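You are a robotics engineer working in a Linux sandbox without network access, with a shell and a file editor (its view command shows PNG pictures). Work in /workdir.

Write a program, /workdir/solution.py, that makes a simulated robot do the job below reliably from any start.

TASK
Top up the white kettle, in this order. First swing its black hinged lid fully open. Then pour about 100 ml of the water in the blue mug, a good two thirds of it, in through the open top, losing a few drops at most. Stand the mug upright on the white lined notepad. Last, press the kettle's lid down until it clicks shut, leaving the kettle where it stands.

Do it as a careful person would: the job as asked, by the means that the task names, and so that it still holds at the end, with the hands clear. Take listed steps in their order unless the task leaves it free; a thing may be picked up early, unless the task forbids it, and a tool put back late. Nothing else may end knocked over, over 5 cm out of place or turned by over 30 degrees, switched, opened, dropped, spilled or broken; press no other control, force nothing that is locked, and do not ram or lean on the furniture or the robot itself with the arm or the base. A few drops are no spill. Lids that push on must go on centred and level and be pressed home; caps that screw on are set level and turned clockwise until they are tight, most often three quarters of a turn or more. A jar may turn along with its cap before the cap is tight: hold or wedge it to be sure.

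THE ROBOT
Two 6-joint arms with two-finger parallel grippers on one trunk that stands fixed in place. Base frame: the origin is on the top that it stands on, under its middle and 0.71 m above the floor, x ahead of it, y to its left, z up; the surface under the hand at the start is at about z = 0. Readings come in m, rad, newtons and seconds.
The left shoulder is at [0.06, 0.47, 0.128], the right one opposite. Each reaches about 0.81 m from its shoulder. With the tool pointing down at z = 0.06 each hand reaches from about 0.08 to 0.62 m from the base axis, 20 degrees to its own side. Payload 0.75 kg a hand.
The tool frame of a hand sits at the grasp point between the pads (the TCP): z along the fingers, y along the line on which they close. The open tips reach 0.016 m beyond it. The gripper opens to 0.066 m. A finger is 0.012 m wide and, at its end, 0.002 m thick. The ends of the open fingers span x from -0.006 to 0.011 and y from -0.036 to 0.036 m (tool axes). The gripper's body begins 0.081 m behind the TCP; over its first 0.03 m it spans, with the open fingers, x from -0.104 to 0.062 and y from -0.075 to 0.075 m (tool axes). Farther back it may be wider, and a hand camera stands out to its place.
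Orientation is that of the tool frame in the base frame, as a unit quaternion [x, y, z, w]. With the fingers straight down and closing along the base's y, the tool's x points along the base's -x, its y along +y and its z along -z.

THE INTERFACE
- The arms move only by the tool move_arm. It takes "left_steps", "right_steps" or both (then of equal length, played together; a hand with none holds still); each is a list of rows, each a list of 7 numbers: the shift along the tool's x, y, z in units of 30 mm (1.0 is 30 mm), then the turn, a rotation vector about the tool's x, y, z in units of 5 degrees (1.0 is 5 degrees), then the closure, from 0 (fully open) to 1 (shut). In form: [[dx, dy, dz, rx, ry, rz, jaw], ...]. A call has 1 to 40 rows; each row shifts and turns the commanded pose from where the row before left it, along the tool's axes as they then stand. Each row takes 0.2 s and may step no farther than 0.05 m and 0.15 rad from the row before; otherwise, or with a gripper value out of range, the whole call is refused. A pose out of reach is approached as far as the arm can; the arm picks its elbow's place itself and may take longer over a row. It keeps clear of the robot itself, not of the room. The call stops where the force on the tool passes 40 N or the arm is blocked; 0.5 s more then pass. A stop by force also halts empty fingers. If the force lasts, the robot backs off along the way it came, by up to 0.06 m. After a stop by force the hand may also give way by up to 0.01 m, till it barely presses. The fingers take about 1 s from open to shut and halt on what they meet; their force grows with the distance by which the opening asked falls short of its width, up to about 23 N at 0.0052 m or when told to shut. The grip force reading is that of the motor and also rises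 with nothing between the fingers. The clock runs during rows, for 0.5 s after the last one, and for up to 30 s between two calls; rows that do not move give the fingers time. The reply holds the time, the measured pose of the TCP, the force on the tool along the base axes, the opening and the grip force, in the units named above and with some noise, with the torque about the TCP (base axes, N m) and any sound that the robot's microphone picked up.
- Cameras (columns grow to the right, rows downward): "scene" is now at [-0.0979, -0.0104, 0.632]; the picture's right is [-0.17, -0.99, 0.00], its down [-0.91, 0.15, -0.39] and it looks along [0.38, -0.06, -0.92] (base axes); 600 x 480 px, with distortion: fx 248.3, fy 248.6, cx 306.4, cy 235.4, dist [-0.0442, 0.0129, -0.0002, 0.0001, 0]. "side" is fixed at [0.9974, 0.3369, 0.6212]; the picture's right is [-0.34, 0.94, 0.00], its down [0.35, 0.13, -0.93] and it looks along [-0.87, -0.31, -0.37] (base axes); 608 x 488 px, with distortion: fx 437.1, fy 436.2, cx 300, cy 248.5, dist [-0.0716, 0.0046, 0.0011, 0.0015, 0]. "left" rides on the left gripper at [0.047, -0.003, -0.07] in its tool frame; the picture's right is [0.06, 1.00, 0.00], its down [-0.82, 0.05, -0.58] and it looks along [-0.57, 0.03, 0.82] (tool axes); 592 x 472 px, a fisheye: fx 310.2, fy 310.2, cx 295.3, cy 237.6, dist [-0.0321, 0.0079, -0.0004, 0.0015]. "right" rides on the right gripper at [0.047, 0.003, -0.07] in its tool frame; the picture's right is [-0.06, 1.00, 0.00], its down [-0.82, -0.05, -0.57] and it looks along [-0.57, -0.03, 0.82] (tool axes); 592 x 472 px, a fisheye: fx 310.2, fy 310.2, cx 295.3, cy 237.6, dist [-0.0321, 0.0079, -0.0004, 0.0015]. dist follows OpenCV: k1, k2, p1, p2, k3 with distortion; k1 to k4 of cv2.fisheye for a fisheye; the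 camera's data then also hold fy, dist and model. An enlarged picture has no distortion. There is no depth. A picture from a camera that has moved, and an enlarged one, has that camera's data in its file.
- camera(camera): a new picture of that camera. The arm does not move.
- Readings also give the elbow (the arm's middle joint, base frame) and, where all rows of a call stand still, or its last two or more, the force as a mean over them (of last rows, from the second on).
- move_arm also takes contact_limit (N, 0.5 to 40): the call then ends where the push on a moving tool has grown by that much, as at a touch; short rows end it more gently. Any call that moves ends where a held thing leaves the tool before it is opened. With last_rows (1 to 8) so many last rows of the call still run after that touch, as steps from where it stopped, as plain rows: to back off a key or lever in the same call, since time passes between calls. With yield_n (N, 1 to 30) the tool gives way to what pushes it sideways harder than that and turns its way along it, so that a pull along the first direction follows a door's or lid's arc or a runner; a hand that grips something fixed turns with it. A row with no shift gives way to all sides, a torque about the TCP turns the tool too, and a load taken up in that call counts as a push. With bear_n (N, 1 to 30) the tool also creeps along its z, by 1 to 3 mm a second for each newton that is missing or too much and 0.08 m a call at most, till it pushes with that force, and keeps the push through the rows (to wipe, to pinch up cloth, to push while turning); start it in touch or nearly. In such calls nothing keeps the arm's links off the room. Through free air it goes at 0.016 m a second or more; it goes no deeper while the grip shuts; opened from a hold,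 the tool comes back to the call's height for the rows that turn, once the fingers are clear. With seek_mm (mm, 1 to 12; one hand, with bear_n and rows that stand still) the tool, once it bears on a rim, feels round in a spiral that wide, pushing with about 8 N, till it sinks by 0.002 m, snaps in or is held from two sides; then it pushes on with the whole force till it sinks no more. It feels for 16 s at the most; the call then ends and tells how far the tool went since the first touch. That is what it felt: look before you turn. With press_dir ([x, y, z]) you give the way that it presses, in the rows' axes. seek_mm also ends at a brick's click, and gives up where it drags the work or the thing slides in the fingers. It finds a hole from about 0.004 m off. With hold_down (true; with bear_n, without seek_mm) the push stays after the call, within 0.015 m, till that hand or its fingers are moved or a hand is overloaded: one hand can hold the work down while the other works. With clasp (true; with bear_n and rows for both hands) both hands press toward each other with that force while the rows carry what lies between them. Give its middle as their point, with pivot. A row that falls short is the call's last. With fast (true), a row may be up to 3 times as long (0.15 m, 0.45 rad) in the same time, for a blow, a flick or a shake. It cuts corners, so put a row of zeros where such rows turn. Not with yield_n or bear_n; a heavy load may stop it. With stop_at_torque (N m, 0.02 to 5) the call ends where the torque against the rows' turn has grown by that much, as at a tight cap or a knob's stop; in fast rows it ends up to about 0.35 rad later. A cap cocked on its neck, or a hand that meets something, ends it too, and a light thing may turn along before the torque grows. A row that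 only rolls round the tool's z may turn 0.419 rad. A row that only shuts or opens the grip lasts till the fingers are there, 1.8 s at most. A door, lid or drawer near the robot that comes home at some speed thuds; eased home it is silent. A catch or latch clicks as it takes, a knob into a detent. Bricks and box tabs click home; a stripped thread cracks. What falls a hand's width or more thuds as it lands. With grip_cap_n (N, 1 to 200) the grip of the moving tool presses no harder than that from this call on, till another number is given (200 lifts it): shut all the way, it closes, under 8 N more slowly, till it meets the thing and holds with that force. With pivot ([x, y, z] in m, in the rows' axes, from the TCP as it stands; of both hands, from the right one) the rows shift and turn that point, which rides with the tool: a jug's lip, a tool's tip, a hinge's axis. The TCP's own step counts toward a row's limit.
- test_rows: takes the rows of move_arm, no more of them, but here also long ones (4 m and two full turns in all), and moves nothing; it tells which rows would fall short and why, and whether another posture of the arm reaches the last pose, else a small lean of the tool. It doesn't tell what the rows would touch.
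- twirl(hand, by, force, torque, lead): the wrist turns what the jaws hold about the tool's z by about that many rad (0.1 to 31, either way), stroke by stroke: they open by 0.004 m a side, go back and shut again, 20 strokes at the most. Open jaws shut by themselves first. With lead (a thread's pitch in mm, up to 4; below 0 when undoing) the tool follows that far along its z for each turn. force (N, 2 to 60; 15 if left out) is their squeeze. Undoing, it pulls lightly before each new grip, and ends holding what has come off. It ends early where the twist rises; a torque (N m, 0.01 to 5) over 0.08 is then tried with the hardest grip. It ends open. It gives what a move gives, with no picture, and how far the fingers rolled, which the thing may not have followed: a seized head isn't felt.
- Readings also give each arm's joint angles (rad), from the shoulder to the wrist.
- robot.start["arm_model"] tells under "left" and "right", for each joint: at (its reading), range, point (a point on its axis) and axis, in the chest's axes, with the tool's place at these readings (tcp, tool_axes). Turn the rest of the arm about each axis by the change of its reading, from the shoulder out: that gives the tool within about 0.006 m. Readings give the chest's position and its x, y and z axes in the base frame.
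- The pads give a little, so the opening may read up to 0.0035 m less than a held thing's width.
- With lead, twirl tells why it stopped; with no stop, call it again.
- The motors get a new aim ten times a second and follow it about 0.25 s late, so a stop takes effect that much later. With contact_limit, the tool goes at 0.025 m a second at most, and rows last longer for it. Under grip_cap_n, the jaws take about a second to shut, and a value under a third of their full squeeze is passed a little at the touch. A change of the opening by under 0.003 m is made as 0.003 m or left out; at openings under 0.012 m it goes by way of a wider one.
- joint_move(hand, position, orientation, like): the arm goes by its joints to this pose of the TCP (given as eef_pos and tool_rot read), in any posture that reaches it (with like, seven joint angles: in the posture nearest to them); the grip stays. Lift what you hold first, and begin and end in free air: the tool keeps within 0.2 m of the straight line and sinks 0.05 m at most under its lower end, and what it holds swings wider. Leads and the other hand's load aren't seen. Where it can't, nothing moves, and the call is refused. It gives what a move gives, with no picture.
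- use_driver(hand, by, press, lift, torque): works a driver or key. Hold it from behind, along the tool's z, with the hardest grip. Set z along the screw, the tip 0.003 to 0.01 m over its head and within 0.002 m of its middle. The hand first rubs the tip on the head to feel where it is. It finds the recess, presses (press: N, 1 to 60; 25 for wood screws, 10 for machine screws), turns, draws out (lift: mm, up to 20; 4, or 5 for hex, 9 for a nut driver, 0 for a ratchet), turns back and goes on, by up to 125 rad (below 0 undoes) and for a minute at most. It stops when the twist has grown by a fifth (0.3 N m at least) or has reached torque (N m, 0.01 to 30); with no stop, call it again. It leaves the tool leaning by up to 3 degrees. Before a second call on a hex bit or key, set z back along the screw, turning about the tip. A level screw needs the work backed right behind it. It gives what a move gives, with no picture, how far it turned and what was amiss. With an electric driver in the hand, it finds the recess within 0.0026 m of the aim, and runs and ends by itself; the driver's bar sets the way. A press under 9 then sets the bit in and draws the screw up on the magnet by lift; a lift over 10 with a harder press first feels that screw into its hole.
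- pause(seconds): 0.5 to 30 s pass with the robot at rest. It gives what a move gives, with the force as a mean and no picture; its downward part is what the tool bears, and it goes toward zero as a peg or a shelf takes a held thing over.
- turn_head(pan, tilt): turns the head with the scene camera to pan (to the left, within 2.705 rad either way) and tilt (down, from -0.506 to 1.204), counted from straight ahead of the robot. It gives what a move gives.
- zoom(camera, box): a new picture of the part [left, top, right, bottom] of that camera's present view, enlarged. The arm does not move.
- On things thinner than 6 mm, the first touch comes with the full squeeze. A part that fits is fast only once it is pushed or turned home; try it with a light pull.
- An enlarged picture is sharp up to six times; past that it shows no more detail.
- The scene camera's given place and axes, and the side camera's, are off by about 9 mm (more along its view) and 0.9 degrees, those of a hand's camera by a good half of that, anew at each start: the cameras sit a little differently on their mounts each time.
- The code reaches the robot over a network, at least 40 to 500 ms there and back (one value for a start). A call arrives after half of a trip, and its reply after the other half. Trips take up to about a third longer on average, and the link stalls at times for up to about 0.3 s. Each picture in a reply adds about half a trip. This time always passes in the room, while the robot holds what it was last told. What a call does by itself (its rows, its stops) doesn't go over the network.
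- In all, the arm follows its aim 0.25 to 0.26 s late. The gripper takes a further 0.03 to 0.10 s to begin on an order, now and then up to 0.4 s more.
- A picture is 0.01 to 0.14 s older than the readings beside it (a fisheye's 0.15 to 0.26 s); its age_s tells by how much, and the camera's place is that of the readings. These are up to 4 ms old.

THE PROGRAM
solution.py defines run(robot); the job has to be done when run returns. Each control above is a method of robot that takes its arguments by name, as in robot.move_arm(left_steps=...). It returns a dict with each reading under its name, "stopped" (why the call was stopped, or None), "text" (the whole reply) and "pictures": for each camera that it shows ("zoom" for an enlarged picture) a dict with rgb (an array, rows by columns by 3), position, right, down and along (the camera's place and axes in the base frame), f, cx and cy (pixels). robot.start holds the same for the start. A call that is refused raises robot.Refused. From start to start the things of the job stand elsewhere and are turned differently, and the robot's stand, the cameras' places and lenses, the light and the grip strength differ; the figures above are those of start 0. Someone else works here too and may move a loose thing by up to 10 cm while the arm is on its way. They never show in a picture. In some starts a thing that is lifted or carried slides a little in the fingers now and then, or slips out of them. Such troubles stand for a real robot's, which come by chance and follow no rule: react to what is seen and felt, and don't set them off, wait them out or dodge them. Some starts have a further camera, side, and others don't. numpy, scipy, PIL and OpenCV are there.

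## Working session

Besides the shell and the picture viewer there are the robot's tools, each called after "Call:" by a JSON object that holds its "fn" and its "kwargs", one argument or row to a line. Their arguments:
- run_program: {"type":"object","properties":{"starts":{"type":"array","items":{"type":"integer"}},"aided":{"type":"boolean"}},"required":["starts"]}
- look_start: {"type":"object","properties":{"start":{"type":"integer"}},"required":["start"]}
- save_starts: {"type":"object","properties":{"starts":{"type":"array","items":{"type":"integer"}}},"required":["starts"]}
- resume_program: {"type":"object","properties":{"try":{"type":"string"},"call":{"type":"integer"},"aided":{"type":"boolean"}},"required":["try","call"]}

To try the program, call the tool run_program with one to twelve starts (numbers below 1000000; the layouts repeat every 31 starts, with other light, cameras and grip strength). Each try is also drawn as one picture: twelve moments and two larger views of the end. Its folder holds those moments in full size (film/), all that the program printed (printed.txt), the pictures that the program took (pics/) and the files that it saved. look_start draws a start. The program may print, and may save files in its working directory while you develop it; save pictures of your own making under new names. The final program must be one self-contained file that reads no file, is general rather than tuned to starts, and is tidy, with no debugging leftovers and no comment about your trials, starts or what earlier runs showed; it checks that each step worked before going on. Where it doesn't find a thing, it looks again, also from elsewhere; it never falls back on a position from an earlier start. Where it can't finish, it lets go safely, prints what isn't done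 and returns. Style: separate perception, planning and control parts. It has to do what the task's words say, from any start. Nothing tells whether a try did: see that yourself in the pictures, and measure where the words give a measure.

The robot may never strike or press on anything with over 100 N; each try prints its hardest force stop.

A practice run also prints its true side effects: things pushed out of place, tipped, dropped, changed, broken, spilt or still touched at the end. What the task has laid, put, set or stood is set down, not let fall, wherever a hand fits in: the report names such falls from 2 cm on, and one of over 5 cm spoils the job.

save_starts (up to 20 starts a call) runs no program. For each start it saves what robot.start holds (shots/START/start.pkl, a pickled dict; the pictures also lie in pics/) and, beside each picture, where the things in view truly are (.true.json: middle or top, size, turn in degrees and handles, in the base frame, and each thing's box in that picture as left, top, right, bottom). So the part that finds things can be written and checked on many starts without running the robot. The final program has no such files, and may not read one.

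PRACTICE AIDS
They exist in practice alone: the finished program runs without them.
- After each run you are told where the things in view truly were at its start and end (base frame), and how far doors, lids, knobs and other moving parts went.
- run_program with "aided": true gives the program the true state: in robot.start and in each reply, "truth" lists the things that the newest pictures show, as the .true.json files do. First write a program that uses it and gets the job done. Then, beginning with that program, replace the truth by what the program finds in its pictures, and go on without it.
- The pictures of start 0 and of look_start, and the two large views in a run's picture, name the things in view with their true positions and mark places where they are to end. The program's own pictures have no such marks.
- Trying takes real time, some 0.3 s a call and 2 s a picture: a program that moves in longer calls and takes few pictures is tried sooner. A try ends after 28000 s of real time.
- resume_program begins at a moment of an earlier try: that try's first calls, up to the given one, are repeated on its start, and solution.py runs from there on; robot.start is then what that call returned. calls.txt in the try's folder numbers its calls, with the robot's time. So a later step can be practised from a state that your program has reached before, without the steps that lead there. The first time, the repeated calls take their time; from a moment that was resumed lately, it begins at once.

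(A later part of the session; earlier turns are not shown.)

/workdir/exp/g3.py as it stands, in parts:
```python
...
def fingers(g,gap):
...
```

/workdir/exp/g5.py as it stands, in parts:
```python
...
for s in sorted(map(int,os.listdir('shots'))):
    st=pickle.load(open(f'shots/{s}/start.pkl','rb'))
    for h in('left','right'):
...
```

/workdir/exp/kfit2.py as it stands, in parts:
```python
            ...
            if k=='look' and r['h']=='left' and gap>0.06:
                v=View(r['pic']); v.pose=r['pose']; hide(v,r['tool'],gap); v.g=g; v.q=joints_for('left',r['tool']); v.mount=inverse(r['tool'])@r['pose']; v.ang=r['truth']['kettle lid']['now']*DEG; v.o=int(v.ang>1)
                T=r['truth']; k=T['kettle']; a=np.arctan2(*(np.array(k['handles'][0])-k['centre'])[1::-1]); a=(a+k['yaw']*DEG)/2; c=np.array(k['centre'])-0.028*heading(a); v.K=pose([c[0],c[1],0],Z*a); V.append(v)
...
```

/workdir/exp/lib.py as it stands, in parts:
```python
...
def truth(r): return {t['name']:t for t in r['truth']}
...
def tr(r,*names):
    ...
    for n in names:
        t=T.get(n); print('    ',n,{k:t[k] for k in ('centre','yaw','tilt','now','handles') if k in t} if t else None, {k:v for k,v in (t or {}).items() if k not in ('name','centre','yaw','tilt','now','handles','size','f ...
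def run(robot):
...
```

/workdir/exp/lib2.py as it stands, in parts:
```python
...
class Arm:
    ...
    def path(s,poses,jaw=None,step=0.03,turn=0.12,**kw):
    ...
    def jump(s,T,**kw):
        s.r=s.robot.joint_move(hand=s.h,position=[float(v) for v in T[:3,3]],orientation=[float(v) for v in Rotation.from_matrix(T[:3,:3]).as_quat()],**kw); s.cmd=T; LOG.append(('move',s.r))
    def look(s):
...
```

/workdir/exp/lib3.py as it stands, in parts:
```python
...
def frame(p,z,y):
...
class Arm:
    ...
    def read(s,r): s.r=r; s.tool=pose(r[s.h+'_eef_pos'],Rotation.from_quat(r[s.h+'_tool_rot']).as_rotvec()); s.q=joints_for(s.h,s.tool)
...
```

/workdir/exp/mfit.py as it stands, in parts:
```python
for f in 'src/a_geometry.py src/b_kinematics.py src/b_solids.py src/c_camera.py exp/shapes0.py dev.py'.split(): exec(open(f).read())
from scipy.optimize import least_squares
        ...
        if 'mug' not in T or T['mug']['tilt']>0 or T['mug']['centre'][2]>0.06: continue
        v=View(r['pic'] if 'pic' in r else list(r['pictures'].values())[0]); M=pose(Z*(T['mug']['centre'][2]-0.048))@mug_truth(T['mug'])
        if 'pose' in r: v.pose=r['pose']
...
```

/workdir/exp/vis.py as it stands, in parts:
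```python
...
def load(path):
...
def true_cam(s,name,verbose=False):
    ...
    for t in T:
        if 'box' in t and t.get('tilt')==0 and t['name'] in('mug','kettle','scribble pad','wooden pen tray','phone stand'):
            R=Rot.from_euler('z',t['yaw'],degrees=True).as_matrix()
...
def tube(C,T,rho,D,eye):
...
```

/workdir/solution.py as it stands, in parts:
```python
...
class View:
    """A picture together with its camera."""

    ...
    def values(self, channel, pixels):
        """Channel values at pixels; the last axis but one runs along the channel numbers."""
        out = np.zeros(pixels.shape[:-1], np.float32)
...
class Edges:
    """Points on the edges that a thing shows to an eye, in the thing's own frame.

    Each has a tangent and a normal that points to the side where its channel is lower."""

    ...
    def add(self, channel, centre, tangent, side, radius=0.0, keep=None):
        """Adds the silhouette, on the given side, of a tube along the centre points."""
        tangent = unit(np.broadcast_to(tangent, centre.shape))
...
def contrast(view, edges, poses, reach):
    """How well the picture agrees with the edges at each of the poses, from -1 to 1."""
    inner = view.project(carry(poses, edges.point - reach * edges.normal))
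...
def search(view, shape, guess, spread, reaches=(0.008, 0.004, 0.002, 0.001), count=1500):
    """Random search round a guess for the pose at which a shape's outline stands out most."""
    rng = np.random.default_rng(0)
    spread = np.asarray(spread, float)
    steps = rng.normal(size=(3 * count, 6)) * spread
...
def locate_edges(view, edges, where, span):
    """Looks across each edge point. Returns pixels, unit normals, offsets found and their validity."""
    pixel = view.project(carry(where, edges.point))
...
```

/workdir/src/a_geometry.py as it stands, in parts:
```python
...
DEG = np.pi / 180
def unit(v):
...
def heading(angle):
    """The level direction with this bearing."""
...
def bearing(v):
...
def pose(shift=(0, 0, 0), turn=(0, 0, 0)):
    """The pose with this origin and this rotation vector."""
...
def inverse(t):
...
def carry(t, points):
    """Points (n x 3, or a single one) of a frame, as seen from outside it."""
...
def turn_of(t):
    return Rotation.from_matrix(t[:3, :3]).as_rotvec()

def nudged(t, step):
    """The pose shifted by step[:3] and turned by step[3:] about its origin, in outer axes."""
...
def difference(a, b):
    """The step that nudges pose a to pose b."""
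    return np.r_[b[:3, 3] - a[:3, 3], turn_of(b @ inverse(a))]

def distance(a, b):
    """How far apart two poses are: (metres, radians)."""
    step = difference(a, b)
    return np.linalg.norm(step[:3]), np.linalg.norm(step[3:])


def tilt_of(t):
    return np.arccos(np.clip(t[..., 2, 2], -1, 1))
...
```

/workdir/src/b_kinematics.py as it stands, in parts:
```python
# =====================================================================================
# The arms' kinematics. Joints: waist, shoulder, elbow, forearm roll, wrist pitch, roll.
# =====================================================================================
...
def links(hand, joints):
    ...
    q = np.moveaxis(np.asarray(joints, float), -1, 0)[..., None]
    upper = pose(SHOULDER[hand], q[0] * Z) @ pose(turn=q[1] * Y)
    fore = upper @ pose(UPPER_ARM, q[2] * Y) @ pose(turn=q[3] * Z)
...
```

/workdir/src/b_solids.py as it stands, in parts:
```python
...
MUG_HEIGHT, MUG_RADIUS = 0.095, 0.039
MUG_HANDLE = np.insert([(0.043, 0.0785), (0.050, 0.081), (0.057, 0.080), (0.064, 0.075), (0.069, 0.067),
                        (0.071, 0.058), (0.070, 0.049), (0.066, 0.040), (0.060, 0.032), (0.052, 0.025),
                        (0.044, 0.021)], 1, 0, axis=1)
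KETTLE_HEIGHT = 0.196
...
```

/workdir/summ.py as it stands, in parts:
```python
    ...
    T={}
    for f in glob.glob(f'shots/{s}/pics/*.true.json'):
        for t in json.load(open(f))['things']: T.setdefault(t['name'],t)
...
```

View /workdir/view/t.png

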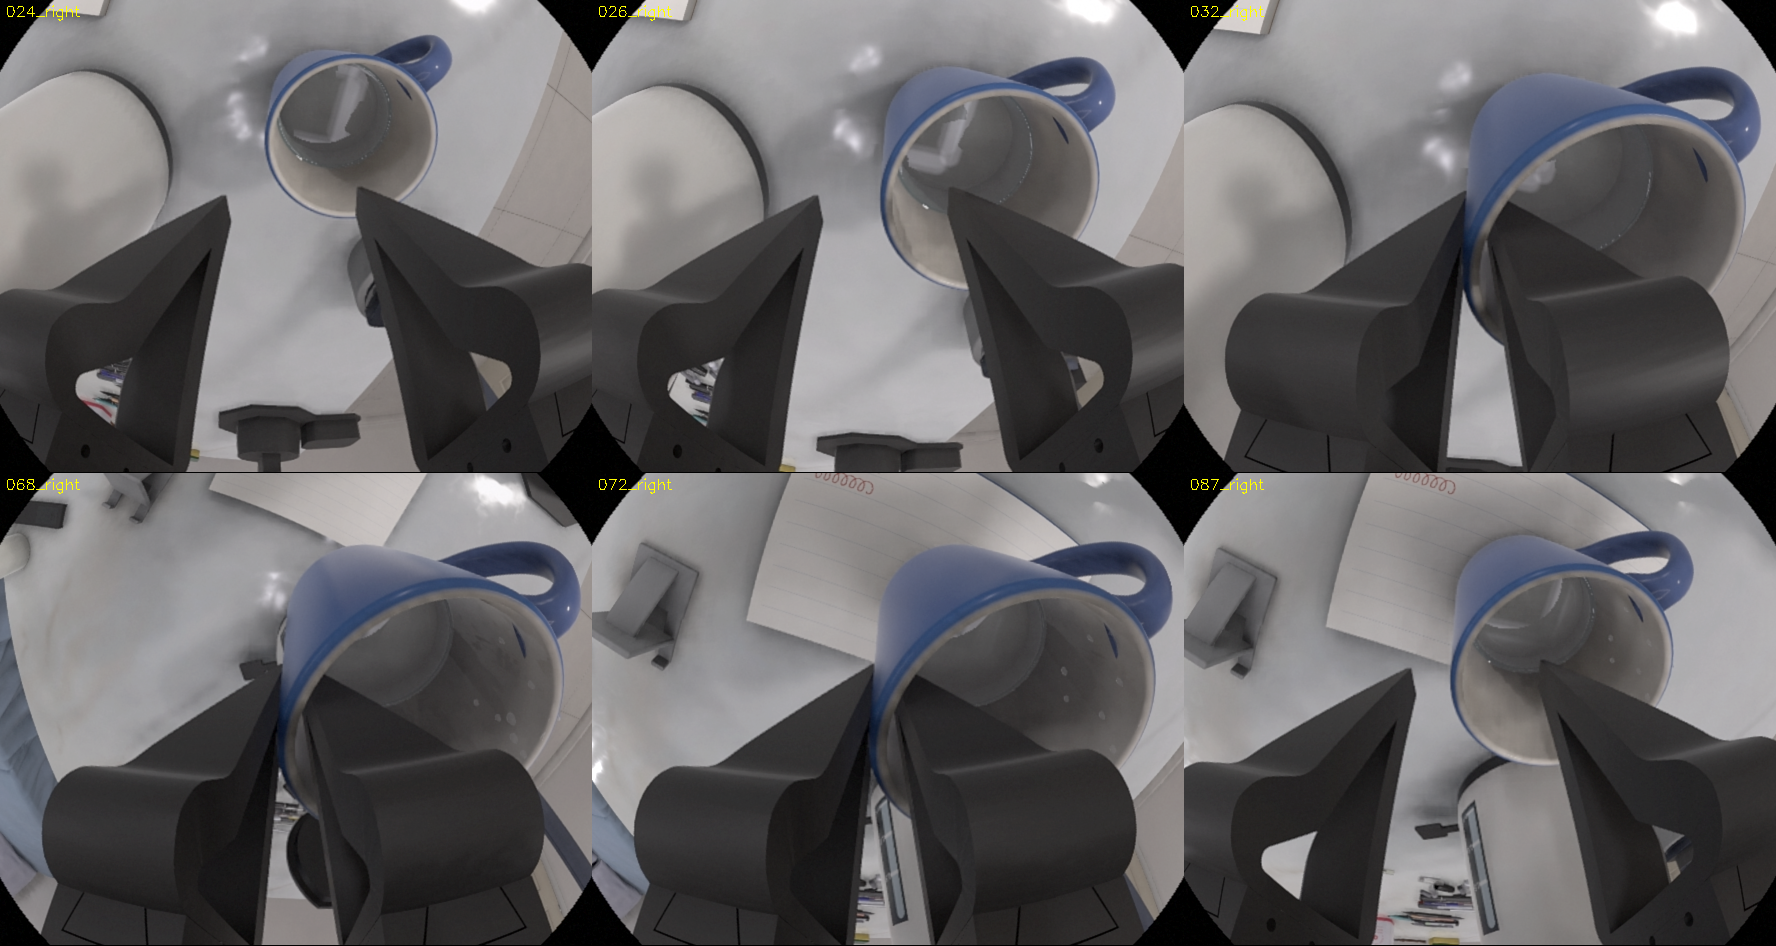

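```bash
cd /workdir; mkdir -p old; cp -r src old/src0; python - <<'E'
import re
p='src/a_geometry.py'; s=open(p).read()
s=s.replace('''    return Rotation.from_matrix(t[:3, :3]).as_rotvec()''','''    return Rotation.from_matrix(t[..., :3, :3].reshape(-1, 3, 3)).as_rotvec().reshape(t.shape[:-2] + (3,))''')
s=s.replace('''    return np.r_[b[:3, 3] - a[:3, 3], turn_of(b @ inverse(a))]''','''    return np.concatenate([b[..., :3, 3] - a[..., :3, 3], turn_of(b @ inverse(a))], -1)''')
s=s.replace('''    return np.linalg.norm(step[:3]), np.linalg.norm(step[3:])''','''    return np.linalg.norm(step[..., :3], axis=-1), np.linalg.norm(step[..., 3:], axis=-1)''')
s=s.replace('''def tilt_of(t):''','''def stepped(step):
    """The pose with the origin step[:3] and the rotation vector step[3:]."""
    return pose(step[..., :3], step[..., 3:])


def tilt_of(t):''')
open(p,'w').write(s.rstrip()+'\n\n\n')
p='src/b_kinematics.py'; s=open(p).read()
s=s.replace('SHOULDER[hand]','shoulder').replace('(hand, ','(shoulder, ')
open(p,'w').write(s.rstrip()+'\n\n\n')
p='src/b_solids.py'; s=open(p).read()
s=s.replace('(hand, ','(shoulder, ')
open(p,'w').write(s.rstrip()+'\n\n\n')
p='src/e_room.py'; s=open(p).read()
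s=s.replace('SHOULDER[hand]','shoulder').replace('(hand, ','(shoulder, ')
open(p,'w').write(s.rstrip()+'\n\n\n')
E
cat > src/c_camera.py <<'E'
# =====================================================================================
# Perception: cameras, and fitting the outline of a known shape to a picture
# =====================================================================================

BLUE, DARK = 0, 1  # the picture channels in which edges are sought


class View:
    """A picture together with its camera."""

    def __init__(self, picture):
        self.rgb = picture["rgb"]
        self.size = np.array(self.rgb.shape[1::-1])
        axes = np.stack([picture["right"], picture["down"], picture["along"]], 1)
        self.pose = pose(picture["position"], Rotation.from_matrix(axes).as_rotvec())
        self.focal = np.array([picture["f"], picture.get("fy", picture["f"])])
        self.centre = np.array([picture["cx"], picture["cy"]])
        self.dist = picture.get("dist")
        self.fisheye = picture.get("model") == "fisheye"
        self.hidden = np.zeros(self.rgb.shape[:2], np.float32)
        if self.fisheye:
            rows, columns = np.indices(self.hidden.shape)
            self.hidden[np.hypot(columns - self.centre[0], rows - self.centre[1]) > self.focal[0]] = 1
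        smooth = cv2.GaussianBlur(self.rgb.astype(np.float32), (0, 0), 0.8)
        red, blue = smooth[..., 0], smooth[..., 2]
        grey = smooth.mean(2)
        self.channels = [(blue - red) / (blue + red + 20) / 0.12, -grey / np.float32(0.17 * np.percentile(grey, 85) + 1)]

    @property
    def eye(self):
        return self.pose[:3, 3]

    def project(self, points):
        local = (np.asarray(points, float) - self.eye) @ self.pose[:3, :3]
        k = self.dist
        if self.fisheye:
            r = radius_of(local) + 1e-9
            a = np.arctan2(r, local[..., 2])
            gain = a * np.polyval([k[3], k[2], k[1], k[0], 1], a * a) / r
            return local[..., :2] * gain[..., None] * self.focal + self.centre
        flat = local[..., :2] / np.maximum(local[..., 2:], 1e-3)
        if k is not None:
            x, y = flat[..., 0], flat[..., 1]
            r2 = np.minimum(x * x + y * y, 4.0)
            gain = np.polyval([k[4], k[1], k[0], 1], r2)
            flat = np.stack([x * gain + 2 * k[2] * x * y + k[3] * (r2 + 2 * x * x),
                             y * gain + 2 * k[3] * x * y + k[2] * (r2 + 2 * y * y)], -1)
        return flat * self.focal + self.centre

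    def hide(self, points):
        """Marks the convex hull of the points as blocking the sight."""
        hull = cv2.convexHull(np.clip(self.project(points), -3000, 3000).astype(np.int32))
        cv2.fillConvexPoly(self.hidden, hull, 1)
        cv2.polylines(self.hidden, [hull], True, 1, 7)

    def hide_balls(self, spheres):
        ring = heading(np.arange(12) * 30 * DEG) @ self.pose[:3, :3].T
        for sphere in spheres[carry(inverse(self.pose), spheres[:, :3])[:, 2] > 0.02]:
            self.hide(sphere[:3] + 1.15 * sphere[3] * ring)

    def shows(self, pixels, margin=3):
        inside = ((pixels > margin) & (pixels < self.size - 1 - margin)).all(-1)
        return inside & (sample(self.hidden, pixels) < 0.5)

    def values(self, channel, pixels):
        """Channel values at pixels; the last axis but one runs along the channel numbers."""
        out = np.zeros(pixels.shape[:-1], np.float32)
        for number, image in enumerate(self.channels):
            mine = channel == number
            if mine.any():
                out[..., mine] = sample(image, pixels[..., mine, :])
        return out


def sample(image, pixels):
    grid = np.clip(pixels, -1e4, 1e4).astype(np.float32).reshape(-1, pixels.shape[-2], 2)
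    out = cv2.remap(image, grid[..., 0], grid[..., 1], cv2.INTER_LINEAR, borderMode=cv2.BORDER_REPLICATE)
    return out.reshape(pixels.shape[:-1] + image.shape[2:])


class Edges:
    """Points on the edges that a thing shows to an eye, in the thing's own frame.

    Each has a tangent and a normal that points to the side where its channel is lower."""

    def __init__(self, eye):
        self.eye = eye
        self.point = self.tangent = self.normal = np.zeros((0, 3))
        self.channel = np.zeros(0, int)

    def add(self, channel, centre, tangent, side, radius=0.0, keep=None):
        """Adds the silhouette, on the given side, of a tube along the centre points."""
        tangent = unit(np.broadcast_to(tangent, centre.shape))
        sight = self.eye - centre
        sight = sight - tangent * (sight * tangent).sum(1, keepdims=True)
        normal = np.cross(tangent, unit(sight))
        normal *= np.where((normal * side).sum(1, keepdims=True) < 0, -1, 1)
        radius = np.reshape(radius, (-1, 1))
        lean = np.minimum(radius / np.linalg.norm(sight, axis=1, keepdims=True), 0.99)
        point = centre + radius * (normal * np.sqrt(1 - lean**2) + unit(sight) * lean)
        seen = np.ones(len(point), bool) if keep is None else keep(point, normal)
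        self.point = np.r_[self.point, point[seen]]
        self.tangent = np.r_[self.tangent, tangent[seen]]
        self.normal = np.r_[self.normal, normal[seen]]
        self.channel = np.r_[self.channel, np.full(seen.sum(), channel)]

    def add_arc(self, channel, radius, height, bearings, side=(1, 0), tube=0.0, frame=np.eye(4), keep=None):
        """Adds part of a ring round the frame's z axis; side is (outward, upward)."""
        out, up = heading(bearings) @ frame[:3, :3].T, frame[:3, 2]
        centre = frame[:3, 3] + out * radius + up * height
        self.add(channel, centre, np.cross(up, out), side[0] * out + side[1] * up, tube, keep)

    def add_tube(self, channel, centre, radius, keep):
        """Adds both silhouettes of a bent tube."""
        tangent = np.gradient(centre, axis=0)
        for side in (1, -1):
            self.add(channel, centre, tangent, side * np.cross(tangent, self.eye - centre), radius, keep)

    def rays(self, points, lengths):
        """Samples along the lines of sight through the points, by their way toward the eye."""
        return points + lengths[:, None, None] * unit(self.eye - points)


def edges_for(view, shape, where):
    return shape(carry(inverse(where), view.eye))


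def contrast(view, edges, poses, reach, stride=1):
    """How well the picture agrees with the edges at each of the poses, from -1 to 1."""
    point, normal, channel = edges.point[::stride], edges.normal[::stride], edges.channel[::stride]
    inner = view.project(carry(poses, point - reach * normal))
    outer = view.project(carry(poses, point + reach * normal))
    step = np.tanh(view.values(channel, inner) - view.values(channel, outer))
    return (step * (view.shows(inner) & view.shows(outer))).mean(-1)


def search(view, shape, guess, doubt, count=600):
    """Random search round a guess for the pose at which a shape's outline stands out most.

    doubt is the covariance of the step from the guess to the truth."""
    rng = np.random.default_rng(0)
    root = np.linalg.cholesky(doubt)
    draws = np.r_[np.zeros((1, 6)), rng.normal(size=(3 * count, 6))]
    for reach in np.repeat((0.008, 0.004, 0.002, 0.001), 2):
        edges = edges_for(view, shape, nudged(guess, root @ draws[0]))
        score = contrast(view, edges, nudged(guess, draws @ root.T), reach) - 0.003 * (draws**2).sum(1)
        elite = draws[np.argsort(-score)[:30]]
        picks = rng.integers(0, len(elite), (3, count))
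        scale = root.T @ np.diag((reach * np.repeat([0.4, 8], 3)) ** -2.0) @ root
        jitter = rng.normal(size=(count, 6)) @ np.linalg.inv(np.linalg.cholesky(scale + np.eye(6)))
        draws = np.r_[elite, elite[picks[0] // 2] + 0.5 * (elite[picks[1]] - elite[picks[2]]) + jitter]
    return nudged(guess, root @ draws[0])


def locate_edges(view, edges, where, span):
    """Looks across each edge point. Returns pixels, unit normals, offsets found and their validity."""
    pixel = view.project(carry(where, edges.point))
    along = unit(view.project(carry(where, edges.point + 1e-4 * edges.tangent)) - pixel)
    across = along[:, ::-1] * [1, -1]
    outward = view.project(carry(where, edges.point + 1e-4 * edges.normal)) - pixel
    across *= np.where((across * outward).sum(1, keepdims=True) < 0, -1, 1)
    offsets = np.arange(-span - 1, span + 1.01, 0.5)
    profile = view.values(edges.channel, pixel + offsets[:, None, None] * across)
    drop, offsets = profile[:-4] - profile[4:], offsets[2:-2]
    best = np.argmax(drop * (1 - 0.6 * (offsets[:, None] / span) ** 2), 0).clip(1, len(offsets) - 2)
    before, peak, after = (drop[best + k, np.arange(len(best))] for k in (-1, 0, 1))
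    found = offsets[best] + np.clip(0.25 * (before - after) / np.minimum(before - 2 * peak + after, -1e-6), -0.5, 0.5)
    valid = (peak > 0.15) & view.shows(pixel) & view.shows(pixel + found[:, None] * across)
    return pixel, across, found, valid


class Fit:
    """A fitted pose with its covariance, and the share and number of visible edge points on true edges."""

    def __init__(self, where, doubt, share, count):
        self.pose, self.doubt, self.share, self.count = where, doubt, share, count

    @property
    def good(self):
        return self.share >= 0.6 and self.count >= 30


def fit_shape(view, shape, guess, doubt):
    """Finds a shape's outline near a guess and pulls it onto the picture's edges."""
    where, sureness = search(view, shape, guess, doubt), np.linalg.inv(doubt)
    for span in (8, 6, 4, 3, 3):
        edges = edges_for(view, shape, where)
        pixel, across, found, valid = locate_edges(view, edges, where, span)
        moved = view.project(carry(nudged(where, np.eye(6) * 1e-5), edges.point))
        slope = ((moved - pixel) * across).sum(-1).T / 1e-5
        step, off = np.zeros(6), difference(guess, where)
        for scale in np.array([1.0, 0.6, 0.4, 0.3, 0.3]) * span:
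            weight = 0.3 * valid / (1 + ((found - slope @ step) / scale) ** 2) ** 2
            normal = (slope.T * weight) @ slope + sureness
            step = np.linalg.solve(normal, (slope.T * weight) @ found - sureness @ off)
        where = nudged(where, step)
    tolerance = 1.0 + 0.0005 * view.focal[0] / np.linalg.norm(carry(where, edges.point) - view.eye, axis=1)
    hits = (valid & (np.abs(found - slope @ step) < tolerance)).sum()
    return Fit(where, np.linalg.inv(normal), hits / max(view.shows(pixel).sum(), 1), hits)


def likely_places(view, shape, spots, count=5):
    """The upright poses on these spots at which a shape's outline stands out most, best first."""
    poses = pose(spots[:, None], np.arange(24)[:, None] * 15 * DEG * Z).reshape(-1, 4, 4)
    eyes = carry(inverse(poses), view.eye)
    cells = np.round(eyes[:, :2] / (0.25 * view.eye[2])) @ [1, 1000]
    score = np.zeros(len(poses))
    for cell in np.unique(cells):
        mine = np.flatnonzero(cells == cell)
        score[mine] = contrast(view, shape(eyes[mine].mean(0)), poses[mine], 0.009, stride=2)
    places = []
    for _ in range(count):
        places.append(poses[np.argmax(score)])
        apart, turned = distance(places[-1], poses)
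        score[(apart < 0.04) & (turned < 0.6)] = -1
    return places


E
cat > src/c_outlines.py <<'E'
# =====================================================================================
# Perception: the outlines of the things. A shape turns an eye's place into Edges.
# =====================================================================================

FINGER_HULL = np.array([(0, 0, 0.016), (0.011, 0, 0.016), (0.0095, 0.003, 0.016), (0.016, 0.017, -0.015),
                        (0.022, 0.04, -0.033), (0.03, 0.045, -0.05), (0.03, 0, -0.05), (-0.03, 0, -0.058),
                        (-0.03, 0.045, -0.058), (-0.017, 0.002, -0.03)])


def all_round(count):
    return np.linspace(0, 2 * np.pi, count, endpoint=False)


def mirrored(points, gap):
    """Points of a finger, for both fingers."""
    return [(points + Y * gap / 2) * [1, side, 1] for side in (1, -1)]


def finger_shape(gap):
    lines = [((0.0095, 0.002, 0.016), (0.0157, 0.0154, -0.015), 14, X + Z),
             ((0, 0, 0.016), (-0.0171, 0.0047, -0.03), 16, -Y), ((0.011, 0, 0.016), (0, 0, 0.016), 4, -Y)]

    def shape(eye):
        edges = Edges(eye)
        for first, last, count, side in lines:
            for line, flip in zip(mirrored(np.linspace(first, last, count + 2)[1:-1], gap), (1, -1)):
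                edges.add(DARK, line, line[-1] - line[0], side * [1, flip, 1])
        return edges

    return shape


def mug_shape(eye):
    edges, near = Edges(eye), bearing(eye)
    edges.add_arc(BLUE, 0.0374, MUG_HEIGHT, all_round(60), side=(-1, 0))
    if radius_of(eye) > 0.045:
        z = np.linspace(0.012, 0.088, 16)
        for side in (1, -1):
            edges.add(BLUE, z[:, None] * Z, Z, heading(near + side * np.pi / 2), 0.0369 + 0.022 * z)
        front = np.linspace(-0.8, 0.8, 20) * np.arccos(0.037 / radius_of(eye))
        edges.add_arc(BLUE, 0.034, 0.0057, near + front, side=(1, -1), tube=0.003)

    def beside_body(points, _):
        rays = edges.rays(points, np.arange(-0.12, 0.12, 0.004))
        return ((radius_of(rays) > 0.041) | (np.abs(rays[..., 2] - 0.0475) > 0.049)).all(0)

    handle = MUG_HANDLE[1:-1]
    across = unit(np.cross(np.gradient(handle, axis=0), eye - handle))
    edges.add_tube(BLUE, handle, np.hypot(0.007 * across[:, 1], 0.004 * np.hypot(across[:, 0], across[:, 2])), beside_body)
    return edges


def kettle_handle_line():
    bend = np.linspace(0, np.pi / 2, 5)
    line = np.r_[np.linspace([0.069, 0.179], [0.0934, 0.179], 3, endpoint=False),
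                 [0.0934, 0.1523] + 0.0267 * np.c_[np.sin(bend), np.cos(bend)],
                 np.linspace([0.1201, 0.1523], [0.1248, 0.0759], 9)[1:-1],
                 [0.0908, 0.0759] + 0.034 * np.c_[np.cos(bend), -np.sin(bend)], [[0.086, 0.0419]]]
    return np.insert(line, 1, 0, axis=1)


def kettle_shape(lid_angle, body=True):
    """The black parts of the kettle, with the lid at this angle; or of the lid alone."""
    lid, handle = lid_at(lid_angle), kettle_handle_line()

    def shape(eye):
        edges = Edges(eye)

        def against_light(points, normals, margin=0.0025, mouth_is_dark=True):
            """Whether the edge is in sight, with nothing black beside it."""
            beside = points + margin * normals
            rays = edges.rays(beside, np.arange(-0.15, 0.15, 0.0025))
            dark = ((from_lid(carry(inverse(lid), rays)) < 0) | (from_kettle_handle(rays) < 0)).any(0)
            if mouth_is_dark and eye[2] > KETTLE_HEIGHT + 0.001:
                hit = beside + (eye - beside) * (0.195 - beside[:, 2:]) / (eye[2] - beside[:, 2:])
                dark |= (radius_of(hit) < 0.054) | (radius_of(hit + 0.05 * X) < 0.025)
            return ~dark & (from_kettle_body(edges.rays(points, np.arange(0.008, 0.2, 0.004))) > -0.002).all(0)

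        rim = np.linspace(-2.33, 2.33, 50)
        edges.add_arc(DARK, 0.055, 0.1982, rim, tube=0.0035, frame=lid, keep=against_light)
        edges.add_arc(DARK, 0.038, 0.2069, all_round(20), (0.2, 1), frame=lid, keep=against_light)
        edges.add_arc(DARK, 0.006, 0.2213, all_round(16), (1, 0.5), 0.0055, lid @ pose(-0.015 * X), against_light)
        if lid_angle > 0.5:
            edges.add_arc(DARK, 0.053, 0.1937, rim[::2], (1, -1), frame=lid, keep=against_light)
            cut = carry(lid, np.linspace([-0.0435, -0.033, 0.2], [-0.0435, 0.033, 0.2], 10))
            edges.add(DARK, cut, Y, -lid[:3, 0], keep=against_light)
        if not body:
            return edges
        rise = unit(eye - KETTLE_HEIGHT * Z)[2]
        if rise > 0.3:
            turns = all_round(64)
            spout = 0.0201 * np.exp(-(np.abs(turns - np.pi) / 0.309) ** 1.91)
            mouth = heading(turns) * (0.0552 + spout)[:, None] + 0.1954 * Z
            edges.add(DARK, mouth, np.roll(mouth, -1, 0) - np.roll(mouth, 1, 0), heading(turns),
                      keep=lambda p, n: against_light(p, n, mouth_is_dark=False) & ((p[:, 0] < -0.046) | (lid_angle > 0.5)))
        edges.add_tube(DARK, handle, np.linspace(0.0115, 0.0105, len(handle)), lambda p, n: against_light(p, n, 0.005))
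        if unit(eye - 0.077 * heading(bearing(eye)))[2] < 0.93:
            front = bearing(eye) + np.linspace(-1.1, 1.1, 20)
            edges.add_arc(DARK, 0.076, 0.001, front, (1, -1), keep=against_light)
            edges.add_arc(DARK, 0.0775, 0.0186, front, (-1, 1), keep=against_light)
        return edges

    return shape


def pad_shape(eye):
    """The edges of the top sheet, which is lighter than what lies round it."""
    edges = Edges(eye)
    corners = np.array([(1, 1, 2), (-1, 1, 2), (-1, -1, 2), (1, -1, 2)]) * PAD_SIZE / 2
    for first, last in zip(corners, np.roll(corners, 1, 0)):
        edges.add(DARK, np.linspace(first, last, 24)[2:-2], last - first, -(first + last) * [1, 1, 0])
    return edges


E
cat > dev.py <<'E'
import json,pickle,glob,os,sys,time
def pic(path):
    p=json.load(open(path[:-4]+'.json')); p['rgb']=cv2.imread(path)[...,::-1].copy(); return p
def draw(v,items,scale=1,gamma=0.7,text=None):
    im=(255*(v.rgb[...,::-1]/255.)**gamma).astype(np.uint8); im[v.hidden>0,2]=np.minimum(im[v.hidden>0,2].astype(int)+35,255); im=cv2.resize(im,None,fx=scale,fy=scale,interpolation=cv2.INTER_CUBIC)
    for i,P in enumerate(items):
        if isinstance(P,tuple): P=carry(P[1],edges_for(v,*P).point)
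        uv=v.project(P) if np.shape(P)[-1]==3 else P
        for u in (np.reshape(uv,(-1,2))+0.5)*scale-0.5:
            if np.all(np.abs(u)<5000): cv2.circle(im,(int(u[0]*16),int(u[1]*16)),18,[(0,255,255),(0,0,255),(0,255,0),(255,0,255),(255,255,0)][i%5],-1,cv2.LINE_AA,4)
    if text: cv2.putText(im,text,(5,22),0,0.7,(0,255,0),2)
    return im
def grid(ims,cols=3,w=600,out='view/t.png',aspect=0.8):
    h=int(w*aspect); o=[]
    for im in ims:
        s=min(w/im.shape[1],h/im.shape[0]); im=cv2.resize(im,None,fx=s,fy=s,interpolation=cv2.INTER_AREA); c=np.zeros((h,w,3),np.uint8); c[:im.shape[0],:im.shape[1]]=im[:h,:w]; o.append(c)
    while len(o)%cols: o.append(0*o[0])
    cv2.imwrite(out,np.vstack([np.hstack(o[i:i+cols]) for i in range(0,len(o),cols)]))
def mug_truth(t):
    a=np.radians(t['yaw']); c=np.array(t['centre'])-0.019*heading(a); return pose([c[0],c[1],max(0,t['foot_top_z'][0])],Z*a)
def kettle_truth(T):
    L=T['kettle lid']; k=T['kettle']; a=np.radians(k['yaw'])
    c=(np.array(L['pivot'])-0.0585*heading(a)+np.array(k['centre'])-0.028*heading(a))/2
    return pose([c[0],c[1],0],Z*a)
def pad_truth(t): return pose([t['centre'][0],t['centre'][1],0],Z*np.radians(t['yaw']))
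def shot_truth(s):
    T={}
    for f in glob.glob(f'shots/{s}/pics/*.true.json'):
        for t in json.load(open(f))['things']: T.setdefault(t['name'],t)
    return T
def fmt(d): return np.round(np.r_[d[:3]*1000,np.degrees(d[3:])],1)
np.set_printoptions(suppress=True,linewidth=200)
STARTS=[s for s in range(34) if s not in (3,8,29)]
E
cat > exp/t_find.py <<'E'
for f in 'src/a_geometry.py src/b_kinematics.py src/b_solids.py src/c_camera.py src/c_outlines.py dev.py'.split(): exec(open(f).read())
xs,ys=np.meshgrid(np.arange(-0.15,0.66,0.015),np.arange(-0.6,0.45,0.015)); spots=np.c_[xs.ravel(),ys.ravel(),0*xs.ravel()]
D=np.diag(np.array([0.012,0.012,0.008,0.02,0.02,0.15])**2)
ims=[]
for s in STARTS[int(sys.argv[1])::2]:
    st=pickle.load(open(f'shots/{s}/start.pkl','rb')); v=View(st['pictures']['scene']); T=shot_truth(s); items=[]
    for name,shape,tr in (('K',kettle_shape(0),kettle_truth(T)),('M',mug_shape,mug_truth(T['mug'])),('P',pad_shape,pad_truth(T['scribble pad']))):
        t=time.time(); pl=likely_places(v,shape,spots,4); t1=time.time(); F=[fit_shape(v,shape,p,D) for p in pl]
        sc=[float(contrast(v,edges_for(v,shape,f.pose),f.pose,0.004)) for f in F]
        b=F[int(np.argmax(sc))]; items.append((shape,b.pose))
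        print(s,name,fmt(difference(tr,b.pose)),[(round(float(f.share),2),round(c,2),int(distance(tr,f.pose)[0]*1000)) for f,c in zip(F,sc)],round(t1-t,1),round(time.time()-t1,1),flush=True)
E
export OMP_NUM_THREADS=1; (python exp/t_find.py 0 > /tmp/f0.txt &  python exp/t_find.py 1 > /tmp/f1.txt; wait); cat /tmp/f0.txt /tmp/f1.txt | sort -k2,2 -k1,1n
```

```text
0 K [-11.1 -20.3  -2.2  -0.6  -0.    1.4] [(0.98, 0.98, 23), (0.55, 0.59, 21), (0.51, 0.49, 23), (0.27, 0.33, 212)] 2.3 0.9
1 K [11.5 11.4 10.  -0.2 -0.4  1.1] [(0.95, 0.89, 19), (0.62, 0.67, 19), (0.75, 0.74, 18), (0.69, 0.66, 18)] 2.3 1.0
2 K [ 7.7 -4.8 -6.2  0.2 -0.2  1.1] [(0.93, 0.91, 10), (0.33, 0.4, 340), (0.61, 0.66, 10), (0.29, 0.36, 511)] 2.4 0.9
4 K [-9.9 -3.2  5.9 -0.1 -0.3  0.3] [(0.27, 0.34, 242), (0.21, 0.31, 255), (0.92, 0.91, 11), (0.27, 0.32, 439)] 2.5 1.0
5 K [ 8.6 11.8 10.9 -0.3  0.3 -2. ] [(0.74, 0.9, 18), (0.53, 0.74, 18), (0.26, 0.4, 562), (0.55, 0.64, 20)] 2.3 0.9
6 K [-0.9  7.2  7.3  0.1 -0.4  1.3] [(0.97, 0.93, 10), (0.73, 0.66, 8), (0.73, 0.62, 7), (0.63, 0.57, 8)] 2.4 1.0
7 K [-2.2  1.7 15.8  0.6  0.1  0.5] [(0.95, 0.88, 16), (0.63, 0.59, 12), (0.27, 0.39, 206), (0.6, 0.58, 12)] 2.4 1.0
9 K [-6.4  0.4  4.   0.1 -0.  -0. ] [(0.95, 0.95, 7), (0.69, 0.73, 7), (0.74, 0.75, 7), (0.78, 0.74, 7)] 2.2 0.9
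10 K [-3.3  2.6 -7.6  0.4 -0.   0. ] [(0.94, 0.88, 8), (0.62, 0.6, 6), (0.64, 0.58, 7), (0.61, 0.6, 7)] 2.3 0.9
11 K [-0.7  1.2 -6.   0.1 -0.2 -0.4] [(0.96, 0.9, 6), (0.7, 0.67, 5), (0.25, 0.38, 237), (0.63, 0.64, 4)] 2.3 1.0
12 K [-12.8  -5.6   4.2  -0.2  -0.4   0.4] [(0.89, 0.99, 14), (0.64, 0.7, 13), (0.31, 0.33, 219), (0.22, 0.4, 442)] 2.3 0.8
13 K [-1.4  2.9 10.2 -0.2 -0.5  0.7] [(0.94, 0.87, 10), (0.66, 0.66, 8), (0.64, 0.64, 4), (0.27, 0.33, 279)] 2.3 1.0
14 K [-1.2  1.9 13.4  0.4 -0.6 -1.3] [(0.91, 0.89, 13), (0.8, 0.75, 10), (0.62, 0.64, 7), (0.21, 0.27, 163)] 2.3 0.9
15 K [14.1 -9.2 13.3 -0.3 -0.2 -1.4] [(0.8, 0.89, 21), (0.24, 0.39, 502), (0.63, 0.69, 23), (0.25, 0.32, 268)] 2.2 0.9
16 K [ 7.2  0.5 -0.7  0.1  0.  -0. ] [(0.78, 0.75, 8), (0.92, 0.89, 7), (0.53, 0.57, 7), (0.61, 0.65, 6)] 2.5 1.1
17 K [ -7.8  -7.3 -10.4  -0.1   0.4   0.5] [(0.92, 0.98, 14), (0.62, 0.74, 14), (0.29, 0.35, 480), (0.23, 0.31, 248)] 2.3 0.8
18 K [-17.8  -0.9  16.1   0.3   0.3   0.9] [(0.94, 0.9, 23), (0.68, 0.65, 19), (0.66, 0.62, 20), (0.65, 0.56, 19)] 2.3 0.9
19 K [-22.8 -13.5   6.3  -0.3   0.2   0.9] [(0.93, 0.92, 27), (0.78, 0.78, 26), (0.57, 0.66, 26), (0.29, 0.32, 217)] 2.1 0.8
20 K [-2.5  1.9  5.9  0.2 -0.4  0.2] [(0.95, 0.9, 6), (0.64, 0.64, 4), (0.24, 0.49, 517), (0.25, 0.31, 248)] 1.9 0.8
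21 K [-12.    2.    6.8   0.2  -0.2   0.5] [(0.96, 0.95, 13), (0.63, 0.62, 13), (0.27, 0.33, 284), (0.7, 0.69, 13)] 2.0 0.8
22 K [ -9.9 -10.2   0.3  -0.2  -0.1  -0.3] [(0.97, 0.95, 14), (0.53, 0.54, 13), (0.13, 0.32, 446), (0.54, 0.55, 14)] 2.1 0.7
23 K [-12.5  -1.3   4.6   0.3  -0.1  -0.3] [(0.52, 0.55, 12), (0.96, 0.98, 13), (0.6, 0.66, 9), (0.63, 0.65, 13)] 2.0 0.7
24 K [-2.5  0.2  7.9  0.1 -0.1 -0.1] [(0.94, 0.88, 8), (0.66, 0.61, 5), (0.2, 0.27, 497), (0.64, 0.58, 7)] 2.2 1.0
25 K [-2.3  5.1 21.5  0.1 -0.1 -0.9] [(0.89, 0.86, 22), (0.29, 0.34, 274), (0.47, 0.54, 11), (0.18, 0.29, 471)] 2.2 1.0
26 K [ -3.1 -11.9  -3.7   0.   -0.2  -1.3] [(0.94, 0.9, 12), (0.78, 0.78, 14), (0.65, 0.67, 13), (0.22, 0.28, 216)] 2.0 0.8
27 K [-4.1 12.5  3.7 -0.   0.1  0.8] [(0.86, 0.85, 13), (0.71, 0.67, 13), (0.24, 0.32, 262), (0.27, 0.37, 457)] 2.0 0.8
28 K [-0.8 -2.4  6.  -0.4 -0.2  0.8] [(0.91, 0.84, 6), (0.71, 0.65, 4), (0.41, 0.28, 170), (0.26, 0.38, 528)] 1.9 0.7
30 K [ 9.  -4.1  9.1 -0.2 -0.2 -0.6] [(0.77, 0.74, 12), (0.93, 0.91, 13), (0.62, 0.58, 12), (0.66, 0.62, 11)] 2.0 0.8
31 K [-1.5  3.7 -6.1  0.3 -0.  -0.4] [(0.98, 0.99, 7), (0.51, 0.62, 5), (0.61, 0.63, 7), (0.5, 0.57, 7)] 1.8 0.6
32 K [16.6 -1.  -6.5 -0.3 -0.7  0.6] [(0.93, 0.9, 17), (0.6, 0.68, 15), (0.37, 0.35, 472), (0.68, 0.71, 18)] 2.0 0.9
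33 K [  9.   -3.2 -12.4   0.1  -0.5   0.9] [(0.93, 0.9, 15), (0.61, 0.65, 13), (0.74, 0.77, 17), (0.29, 0.36, 504)] 2.1 0.9
0 M [ -3.8 -20.   -3.2  -0.6  -0.3   2.5] [(0.88, 0.64, 20), (0.83, 0.58, 20), (0.84, 0.59, 20), (0.84, 0.59, 20)] 1.6 0.7
1 M [13.4  6.1  1.7 -0.7 -0.1  1.4] [(0.77, 0.53, 14), (0.78, 0.52, 14), (0.85, 0.59, 14), (0.76, 0.51, 14)] 1.7 0.8
2 M [13.8 -6.5 -7.3 -0.4 -0.5  1.6] [(0.93, 0.72, 16), (0.89, 0.66, 16), (0.9, 0.68, 16), (0.85, 0.63, 16)] 1.6 0.7
4 M [-7.2 -2.6  2.9 -0.2  0.1 -0. ] [(0.75, 0.47, 8), (0.72, 0.42, 8), (0.71, 0.41, 8), (0.7, 0.4, 8)] 1.8 0.9
5 M [-3.1 10.8  7.  -0.1  0.3 -0.6] [(0.7, 0.41, 13), (0.19, 0.15, 92), (0.62, 0.31, 13), (0.62, 0.31, 13)] 1.7 0.8
6 M [ 8.8  3.6 -3.   0.  -0.6  1.9] [(0.83, 0.6, 9), (0.76, 0.55, 9), (0.77, 0.56, 9), (0.74, 0.53, 9)] 1.7 0.8
7 M [   3.7    2.     6.3   -0.     0.  -122. ] [(0.74, 0.46, 7), (0.75, 0.46, 7), (0.73, 0.45, 7), (0.72, 0.44, 7)] 1.7 0.8
9 M [-2.8 -0.2 -3.4 -0.5 -0.1 -0.6] [(0.87, 0.57, 4), (0.81, 0.49, 4), (0.79, 0.48, 4), (0.79, 0.48, 4)] 1.6 0.7
10 M [-0.7  2.9 -7.1 -0.4 -0.5  2.2] [(0.84, 0.58, 7), (0.82, 0.52, 7), (0.83, 0.51, 7), (0.8, 0.5, 7)] 1.6 0.7
11 M [ 4.   3.4 -7.7 -0.3 -0.3  1.9] [(0.88, 0.63, 9), (0.83, 0.54, 8), (0.81, 0.52, 8), (0.8, 0.52, 8)] 1.7 0.8
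12 M [-4.8 -7.1 -4.7 -0.5 -0.4  1.9] [(0.89, 0.62, 9), (0.78, 0.53, 9), (0.75, 0.51, 9), (0.75, 0.51, 9)] 1.7 0.8
13 M [ 5.9 -2.  -1.3 -0.4 -0.6  1.2] [(0.84, 0.54, 6), (0.74, 0.45, 6), (0.75, 0.45, 6), (0.74, 0.45, 6)] 1.6 0.8
14 M [-5.   7.8  3.   0.  -0.4 -1.1] [(0.78, 0.51, 9), (0.75, 0.46, 10), (0.75, 0.46, 10), (0.72, 0.45, 10)] 1.6 0.8
15 M [18.2 -9.7  3.  -0.6 -0.6 -2.6] [(0.79, 0.47, 20), (0.72, 0.39, 20), (0.71, 0.39, 20), (0.69, 0.37, 20)] 1.6 0.8
16 M [ 8.9  1.3 -5.1 -0.6 -0.2 -2.8] [(0.69, 0.37, 9), (0.7, 0.36, 9), (0.75, 0.42, 10), (0.66, 0.36, 9)] 1.7 0.8
17 M [  1.8  -0.  -11.1  -0.5  -0.6   1.1] [(0.63, 0.39, 7), (0.75, 0.46, 11), (0.63, 0.39, 7), (0.61, 0.38, 7)] 1.6 0.8
18 M [-12.3  -4.3   4.7  -0.1  -0.    2.1] [(0.81, 0.52, 13), (0.73, 0.43, 13), (0.72, 0.42, 13), (0.7, 0.41, 13)] 1.4 0.6
19 M [-19.6 -17.5   1.3  -0.8   0.   -0.1] [(0.84, 0.59, 26), (0.81, 0.54, 26), (0.8, 0.53, 26), (0.8, 0.52, 26)] 1.4 0.6
20 M [ 3.8  1.4 -4.4 -0.3 -0.7  2.3] [(0.85, 0.56, 6), (0.77, 0.48, 5), (0.77, 0.49, 5), (0.75, 0.47, 5)] 1.4 0.6
21 M [-5.5  0.8  1.7 -0.3 -0.2  1.2] [(0.79, 0.51, 5), (0.75, 0.45, 6), (0.72, 0.43, 6), (0.72, 0.43, 6)] 1.5 0.7
22 M [ -7.6 -10.6  -4.   -0.9   0.1  -0.9] [(0.88, 0.58, 13), (0.75, 0.49, 13), (0.74, 0.48, 13), (0.74, 0.48, 13)] 1.4 0.7
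23 M [  -7.9    3.5   -5.5    0.1   -0.1 -165. ] [(0.8, 0.5, 10), (0.79, 0.5, 10), (0.78, 0.48, 10), (0.8, 0.5, 10)] 1.4 0.6
24 M [ 2.4 -1.1 -1.3 -0.5 -0.4  1.6] [(0.79, 0.49, 2), (0.72, 0.4, 2), (0.72, 0.4, 2), (0.71, 0.4, 2)] 1.7 0.7
25 M [ 1.7  0.6  6.  -0.2 -0.5  2.4] [(0.81, 0.56, 6), (0.74, 0.47, 5), (0.73, 0.47, 5), (0.74, 0.47, 5)] 1.5 0.7
26 M [-4.1 -5.5 -4.1  0.1 -0.1 -5. ] [(0.69, 0.44, 7), (0.64, 0.36, 7), (0.67, 0.36, 8), (0.63, 0.35, 7)] 1.4 0.7
27 M [-3.2  8.5  0.5  0.   0.1 65. ] [(0.75, 0.39, 9), (0.73, 0.38, 8), (0.72, 0.37, 9), (0.74, 0.36, 9)] 1.4 0.6
28 M [ 4.8 -4.7 -2.6 -0.6 -0.3  1.3] [(0.84, 0.58, 7), (0.81, 0.53, 6), (0.8, 0.53, 6), (0.77, 0.52, 6)] 1.3 0.6
30 M [ 8.5 -0.9  2.6 -0.4  0.  -1.2] [(0.86, 0.58, 8), (0.8, 0.54, 8), (0.8, 0.53, 9), (0.78, 0.52, 9)] 1.5 0.7
31 M [ 1.5 10.7 -8.  -0.3 -0.6 -3.7] [(0.89, 0.62, 13), (0.81, 0.59, 12), (0.81, 0.59, 12), (0.76, 0.57, 12)] 1.3 0.6
32 M [ 14.1   0.1  -5.2  -0.7  -0.4 -38.9] [(0.76, 0.53, 14), (0.78, 0.54, 15), (0.76, 0.52, 15), (0.76, 0.53, 14)] 1.5 0.7
33 M [ 9.3 -0.3 -9.3 -0.2 -0.3  2.8] [(0.58, 0.7, 13), (0.61, 0.66, 12), (0.6, 0.65, 12), (0.57, 0.61, 12)] 1.6 0.7
0 P [ -4.3 -15.8  -1.2  -0.2   0.3   1.9] [(1.0, 0.96, 16), (1.0, 0.96, 16), (0.57, 0.47, 54), (0.57, 0.47, 54)] 1.1 0.5
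1 P [17.   6.9  3.3 -0.2 -0.6 -0.4] [(0.99, 0.95, 18), (0.99, 0.95, 18), (0.57, 0.54, 24), (0.57, 0.54, 24)] 1.3 0.5
2 P [  12.4   -4.    -9.7   -1.2    0.5 -179.1] [(1.0, 0.94, 16), (1.0, 0.94, 16), (0.44, 0.39, 201), (0.44, 0.39, 201)] 1.2 0.5
4 P [-4.9 -6.   2.1 -0.2 -0.2 -0.3] [(1.0, 0.98, 8), (1.0, 0.98, 8), (0.59, 0.49, 221), (0.59, 0.49, 221)] 1.2 0.5
5 P [   3.     6.8   12.     1.6   -0.9 -179.8] [(1.0, 0.96, 14), (1.0, 0.96, 14), (0.46, 0.42, 211), (0.46, 0.42, 211)] 1.2 0.5
6 P [11.1  8.4  0.6 -0.  -0.1  0.6] [(1.0, 0.96, 13), (1.0, 0.96, 13), (0.54, 0.52, 274), (0.54, 0.52, 274)] 1.2 0.4
7 P [   7.2    0.8    1.6    0.4   -0.  -179.8] [(1.0, 0.95, 7), (1.0, 0.95, 7), (0.65, 0.53, 43), (0.65, 0.53, 43)] 1.2 0.5
9 P [ -2.2  -1.4  -1.3   0.1  -0.2 179.8] [(1.0, 0.93, 2), (1.0, 0.93, 2), (0.49, 0.48, 349), (0.49, 0.48, 349)] 1.1 0.5
10 P [ -3.7  -0.2 -12.9   1.   -1.1 179.2] [(0.97, 0.93, 11), (0.97, 0.93, 11), (0.96, 0.93, 13), (0.96, 0.93, 13)] 1.2 0.5
11 P [   2.8    8.2   -8.4   -0.9    0.3 -179.9] [(1.0, 0.97, 12), (1.0, 0.97, 12), (0.5, 0.35, 167), (0.5, 0.35, 167)] 1.2 0.5
12 P [-3.6 -4.2  0.6 -0.1 -0.3 -0.1] [(1.0, 0.91, 5), (1.0, 0.91, 5), (0.44, 0.44, 557), (0.44, 0.44, 557)] 1.2 0.5
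13 P [   7.8    0.1    5.2    0.3   -0.7 -179.7] [(0.97, 0.95, 9), (0.97, 0.95, 9), (0.55, 0.57, 50), (0.55, 0.57, 50)] 1.2 0.4
14 P [-4.1  3.1  3.4 -0.1 -0.2 -1.3] [(1.0, 0.97, 6), (1.0, 0.97, 6), (0.3, 0.41, 332), (0.3, 0.41, 332)] 1.2 0.5
15 P [ 22.9 -18.9  10.6  -0.6  -1.4  -0.6] [(1.0, 0.96, 31), (1.0, 0.96, 31), (0.35, 0.32, 295), (0.35, 0.32, 295)] 1.2 0.5
16 P [ 7.8 -0.3 -3.7 -0.2  0.3  0.1] [(1.0, 0.97, 8), (1.0, 0.97, 8), (0.44, 0.44, 424), (0.44, 0.44, 424)] 1.2 0.5
17 P [   1.8    0.7  -14.    -1.4    0.9 -179.7] [(1.0, 0.97, 14), (1.0, 0.97, 14), (0.56, 0.55, 32), (0.56, 0.55, 32)] 1.2 0.5
18 P [-7.3 -0.6  4.1 -0.1 -0.2  0.4] [(1.0, 0.95, 8), (1.0, 0.95, 8), (0.53, 0.54, 38), (0.53, 0.54, 38)] 1.0 0.4
19 P [-17.4 -18.1   2.4  -0.2   0.2 179.9] [(1.0, 0.97, 25), (1.0, 0.97, 25), (0.35, 0.43, 393), (0.35, 0.43, 393)] 1.0 0.4
20 P [ 5.1  4.8 -0.8 -0.   0.1 -0.2] [(1.0, 0.94, 7), (1.0, 0.94, 7), (0.51, 0.39, 280), (0.51, 0.39, 280)] 1.1 0.4
21 P [-1.8  1.7  0.3  0.1 -0.1 -0.3] [(1.0, 0.97, 2), (1.0, 0.97, 2), (0.47, 0.51, 43), (0.47, 0.51, 43)] 1.1 0.4
22 P [ -8.9 -11.6   1.3  -0.3   0.2  -0.5] [(1.0, 0.95, 14), (1.0, 0.95, 14), (0.57, 0.58, 46), (0.57, 0.58, 46)] 1.0 0.4
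23 P [ -7.2   1.4  -5.    0.5  -0.5 179.3] [(1.0, 0.96, 8), (1.0, 0.96, 8), (0.5, 0.54, 37), (0.5, 0.54, 37)] 0.9 0.4
24 P [ 4.2  1.8  2.3 -0.3 -0.1 -0.1] [(1.0, 0.98, 5), (1.0, 0.98, 5), (0.33, 0.4, 369), (0.33, 0.4, 369)] 1.0 0.4
25 P [ 3.8  2.5 15.5 -0.6 -0.6 -0.9] [(1.0, 0.96, 16), (1.0, 0.96, 16), (0.49, 0.55, 78), (0.49, 0.55, 78)] 1.0 0.4
26 P [ -8.  -12.1  -6.6   0.1   0.6  -1. ] [(1.0, 0.97, 15), (1.0, 0.97, 15), (0.3, 0.38, 460), (0.3, 0.38, 460)] 1.0 0.4
27 P [-0.5 10.2 -2.5  0.1  0.   0.3] [(1.0, 0.98, 10), (1.0, 0.98, 10), (0.6, 0.63, 38), (0.6, 0.63, 38)] 1.0 0.4
28 P [ 4.9 -2.3  2.7 -0.4 -0.   0.8] [(1.0, 0.94, 6), (1.0, 0.94, 6), (0.38, 0.44, 398), (0.38, 0.44, 398)] 0.9 0.4
30 P [  8.6  -3.4   3.    0.2   0.3 179.1] [(1.0, 0.96, 9), (1.0, 0.96, 9), (0.53, 0.48, 47), (0.53, 0.48, 47)] 1.1 0.4
31 P [   1.1   12.3  -12.1   -0.6    1.1 -179.4] [(1.0, 0.95, 17), (1.0, 0.95, 17), (0.31, 0.44, 347), (0.31, 0.44, 347)] 1.0 0.4
32 P [ 16.7  -1.9  -6.5   0.1  -0.3 179.2] [(0.97, 0.94, 18), (0.97, 0.94, 18), (0.45, 0.47, 31), (0.45, 0.47, 31)] 1.1 0.4
33 P [   8.1   -1.5  -10.5   -1.6    0.6 -179.7] [(1.0, 0.94, 13), (1.0, 0.94, 13), (0.51, 0.48, 44), (0.51, 0.48, 44)] 1.2 0.4
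```

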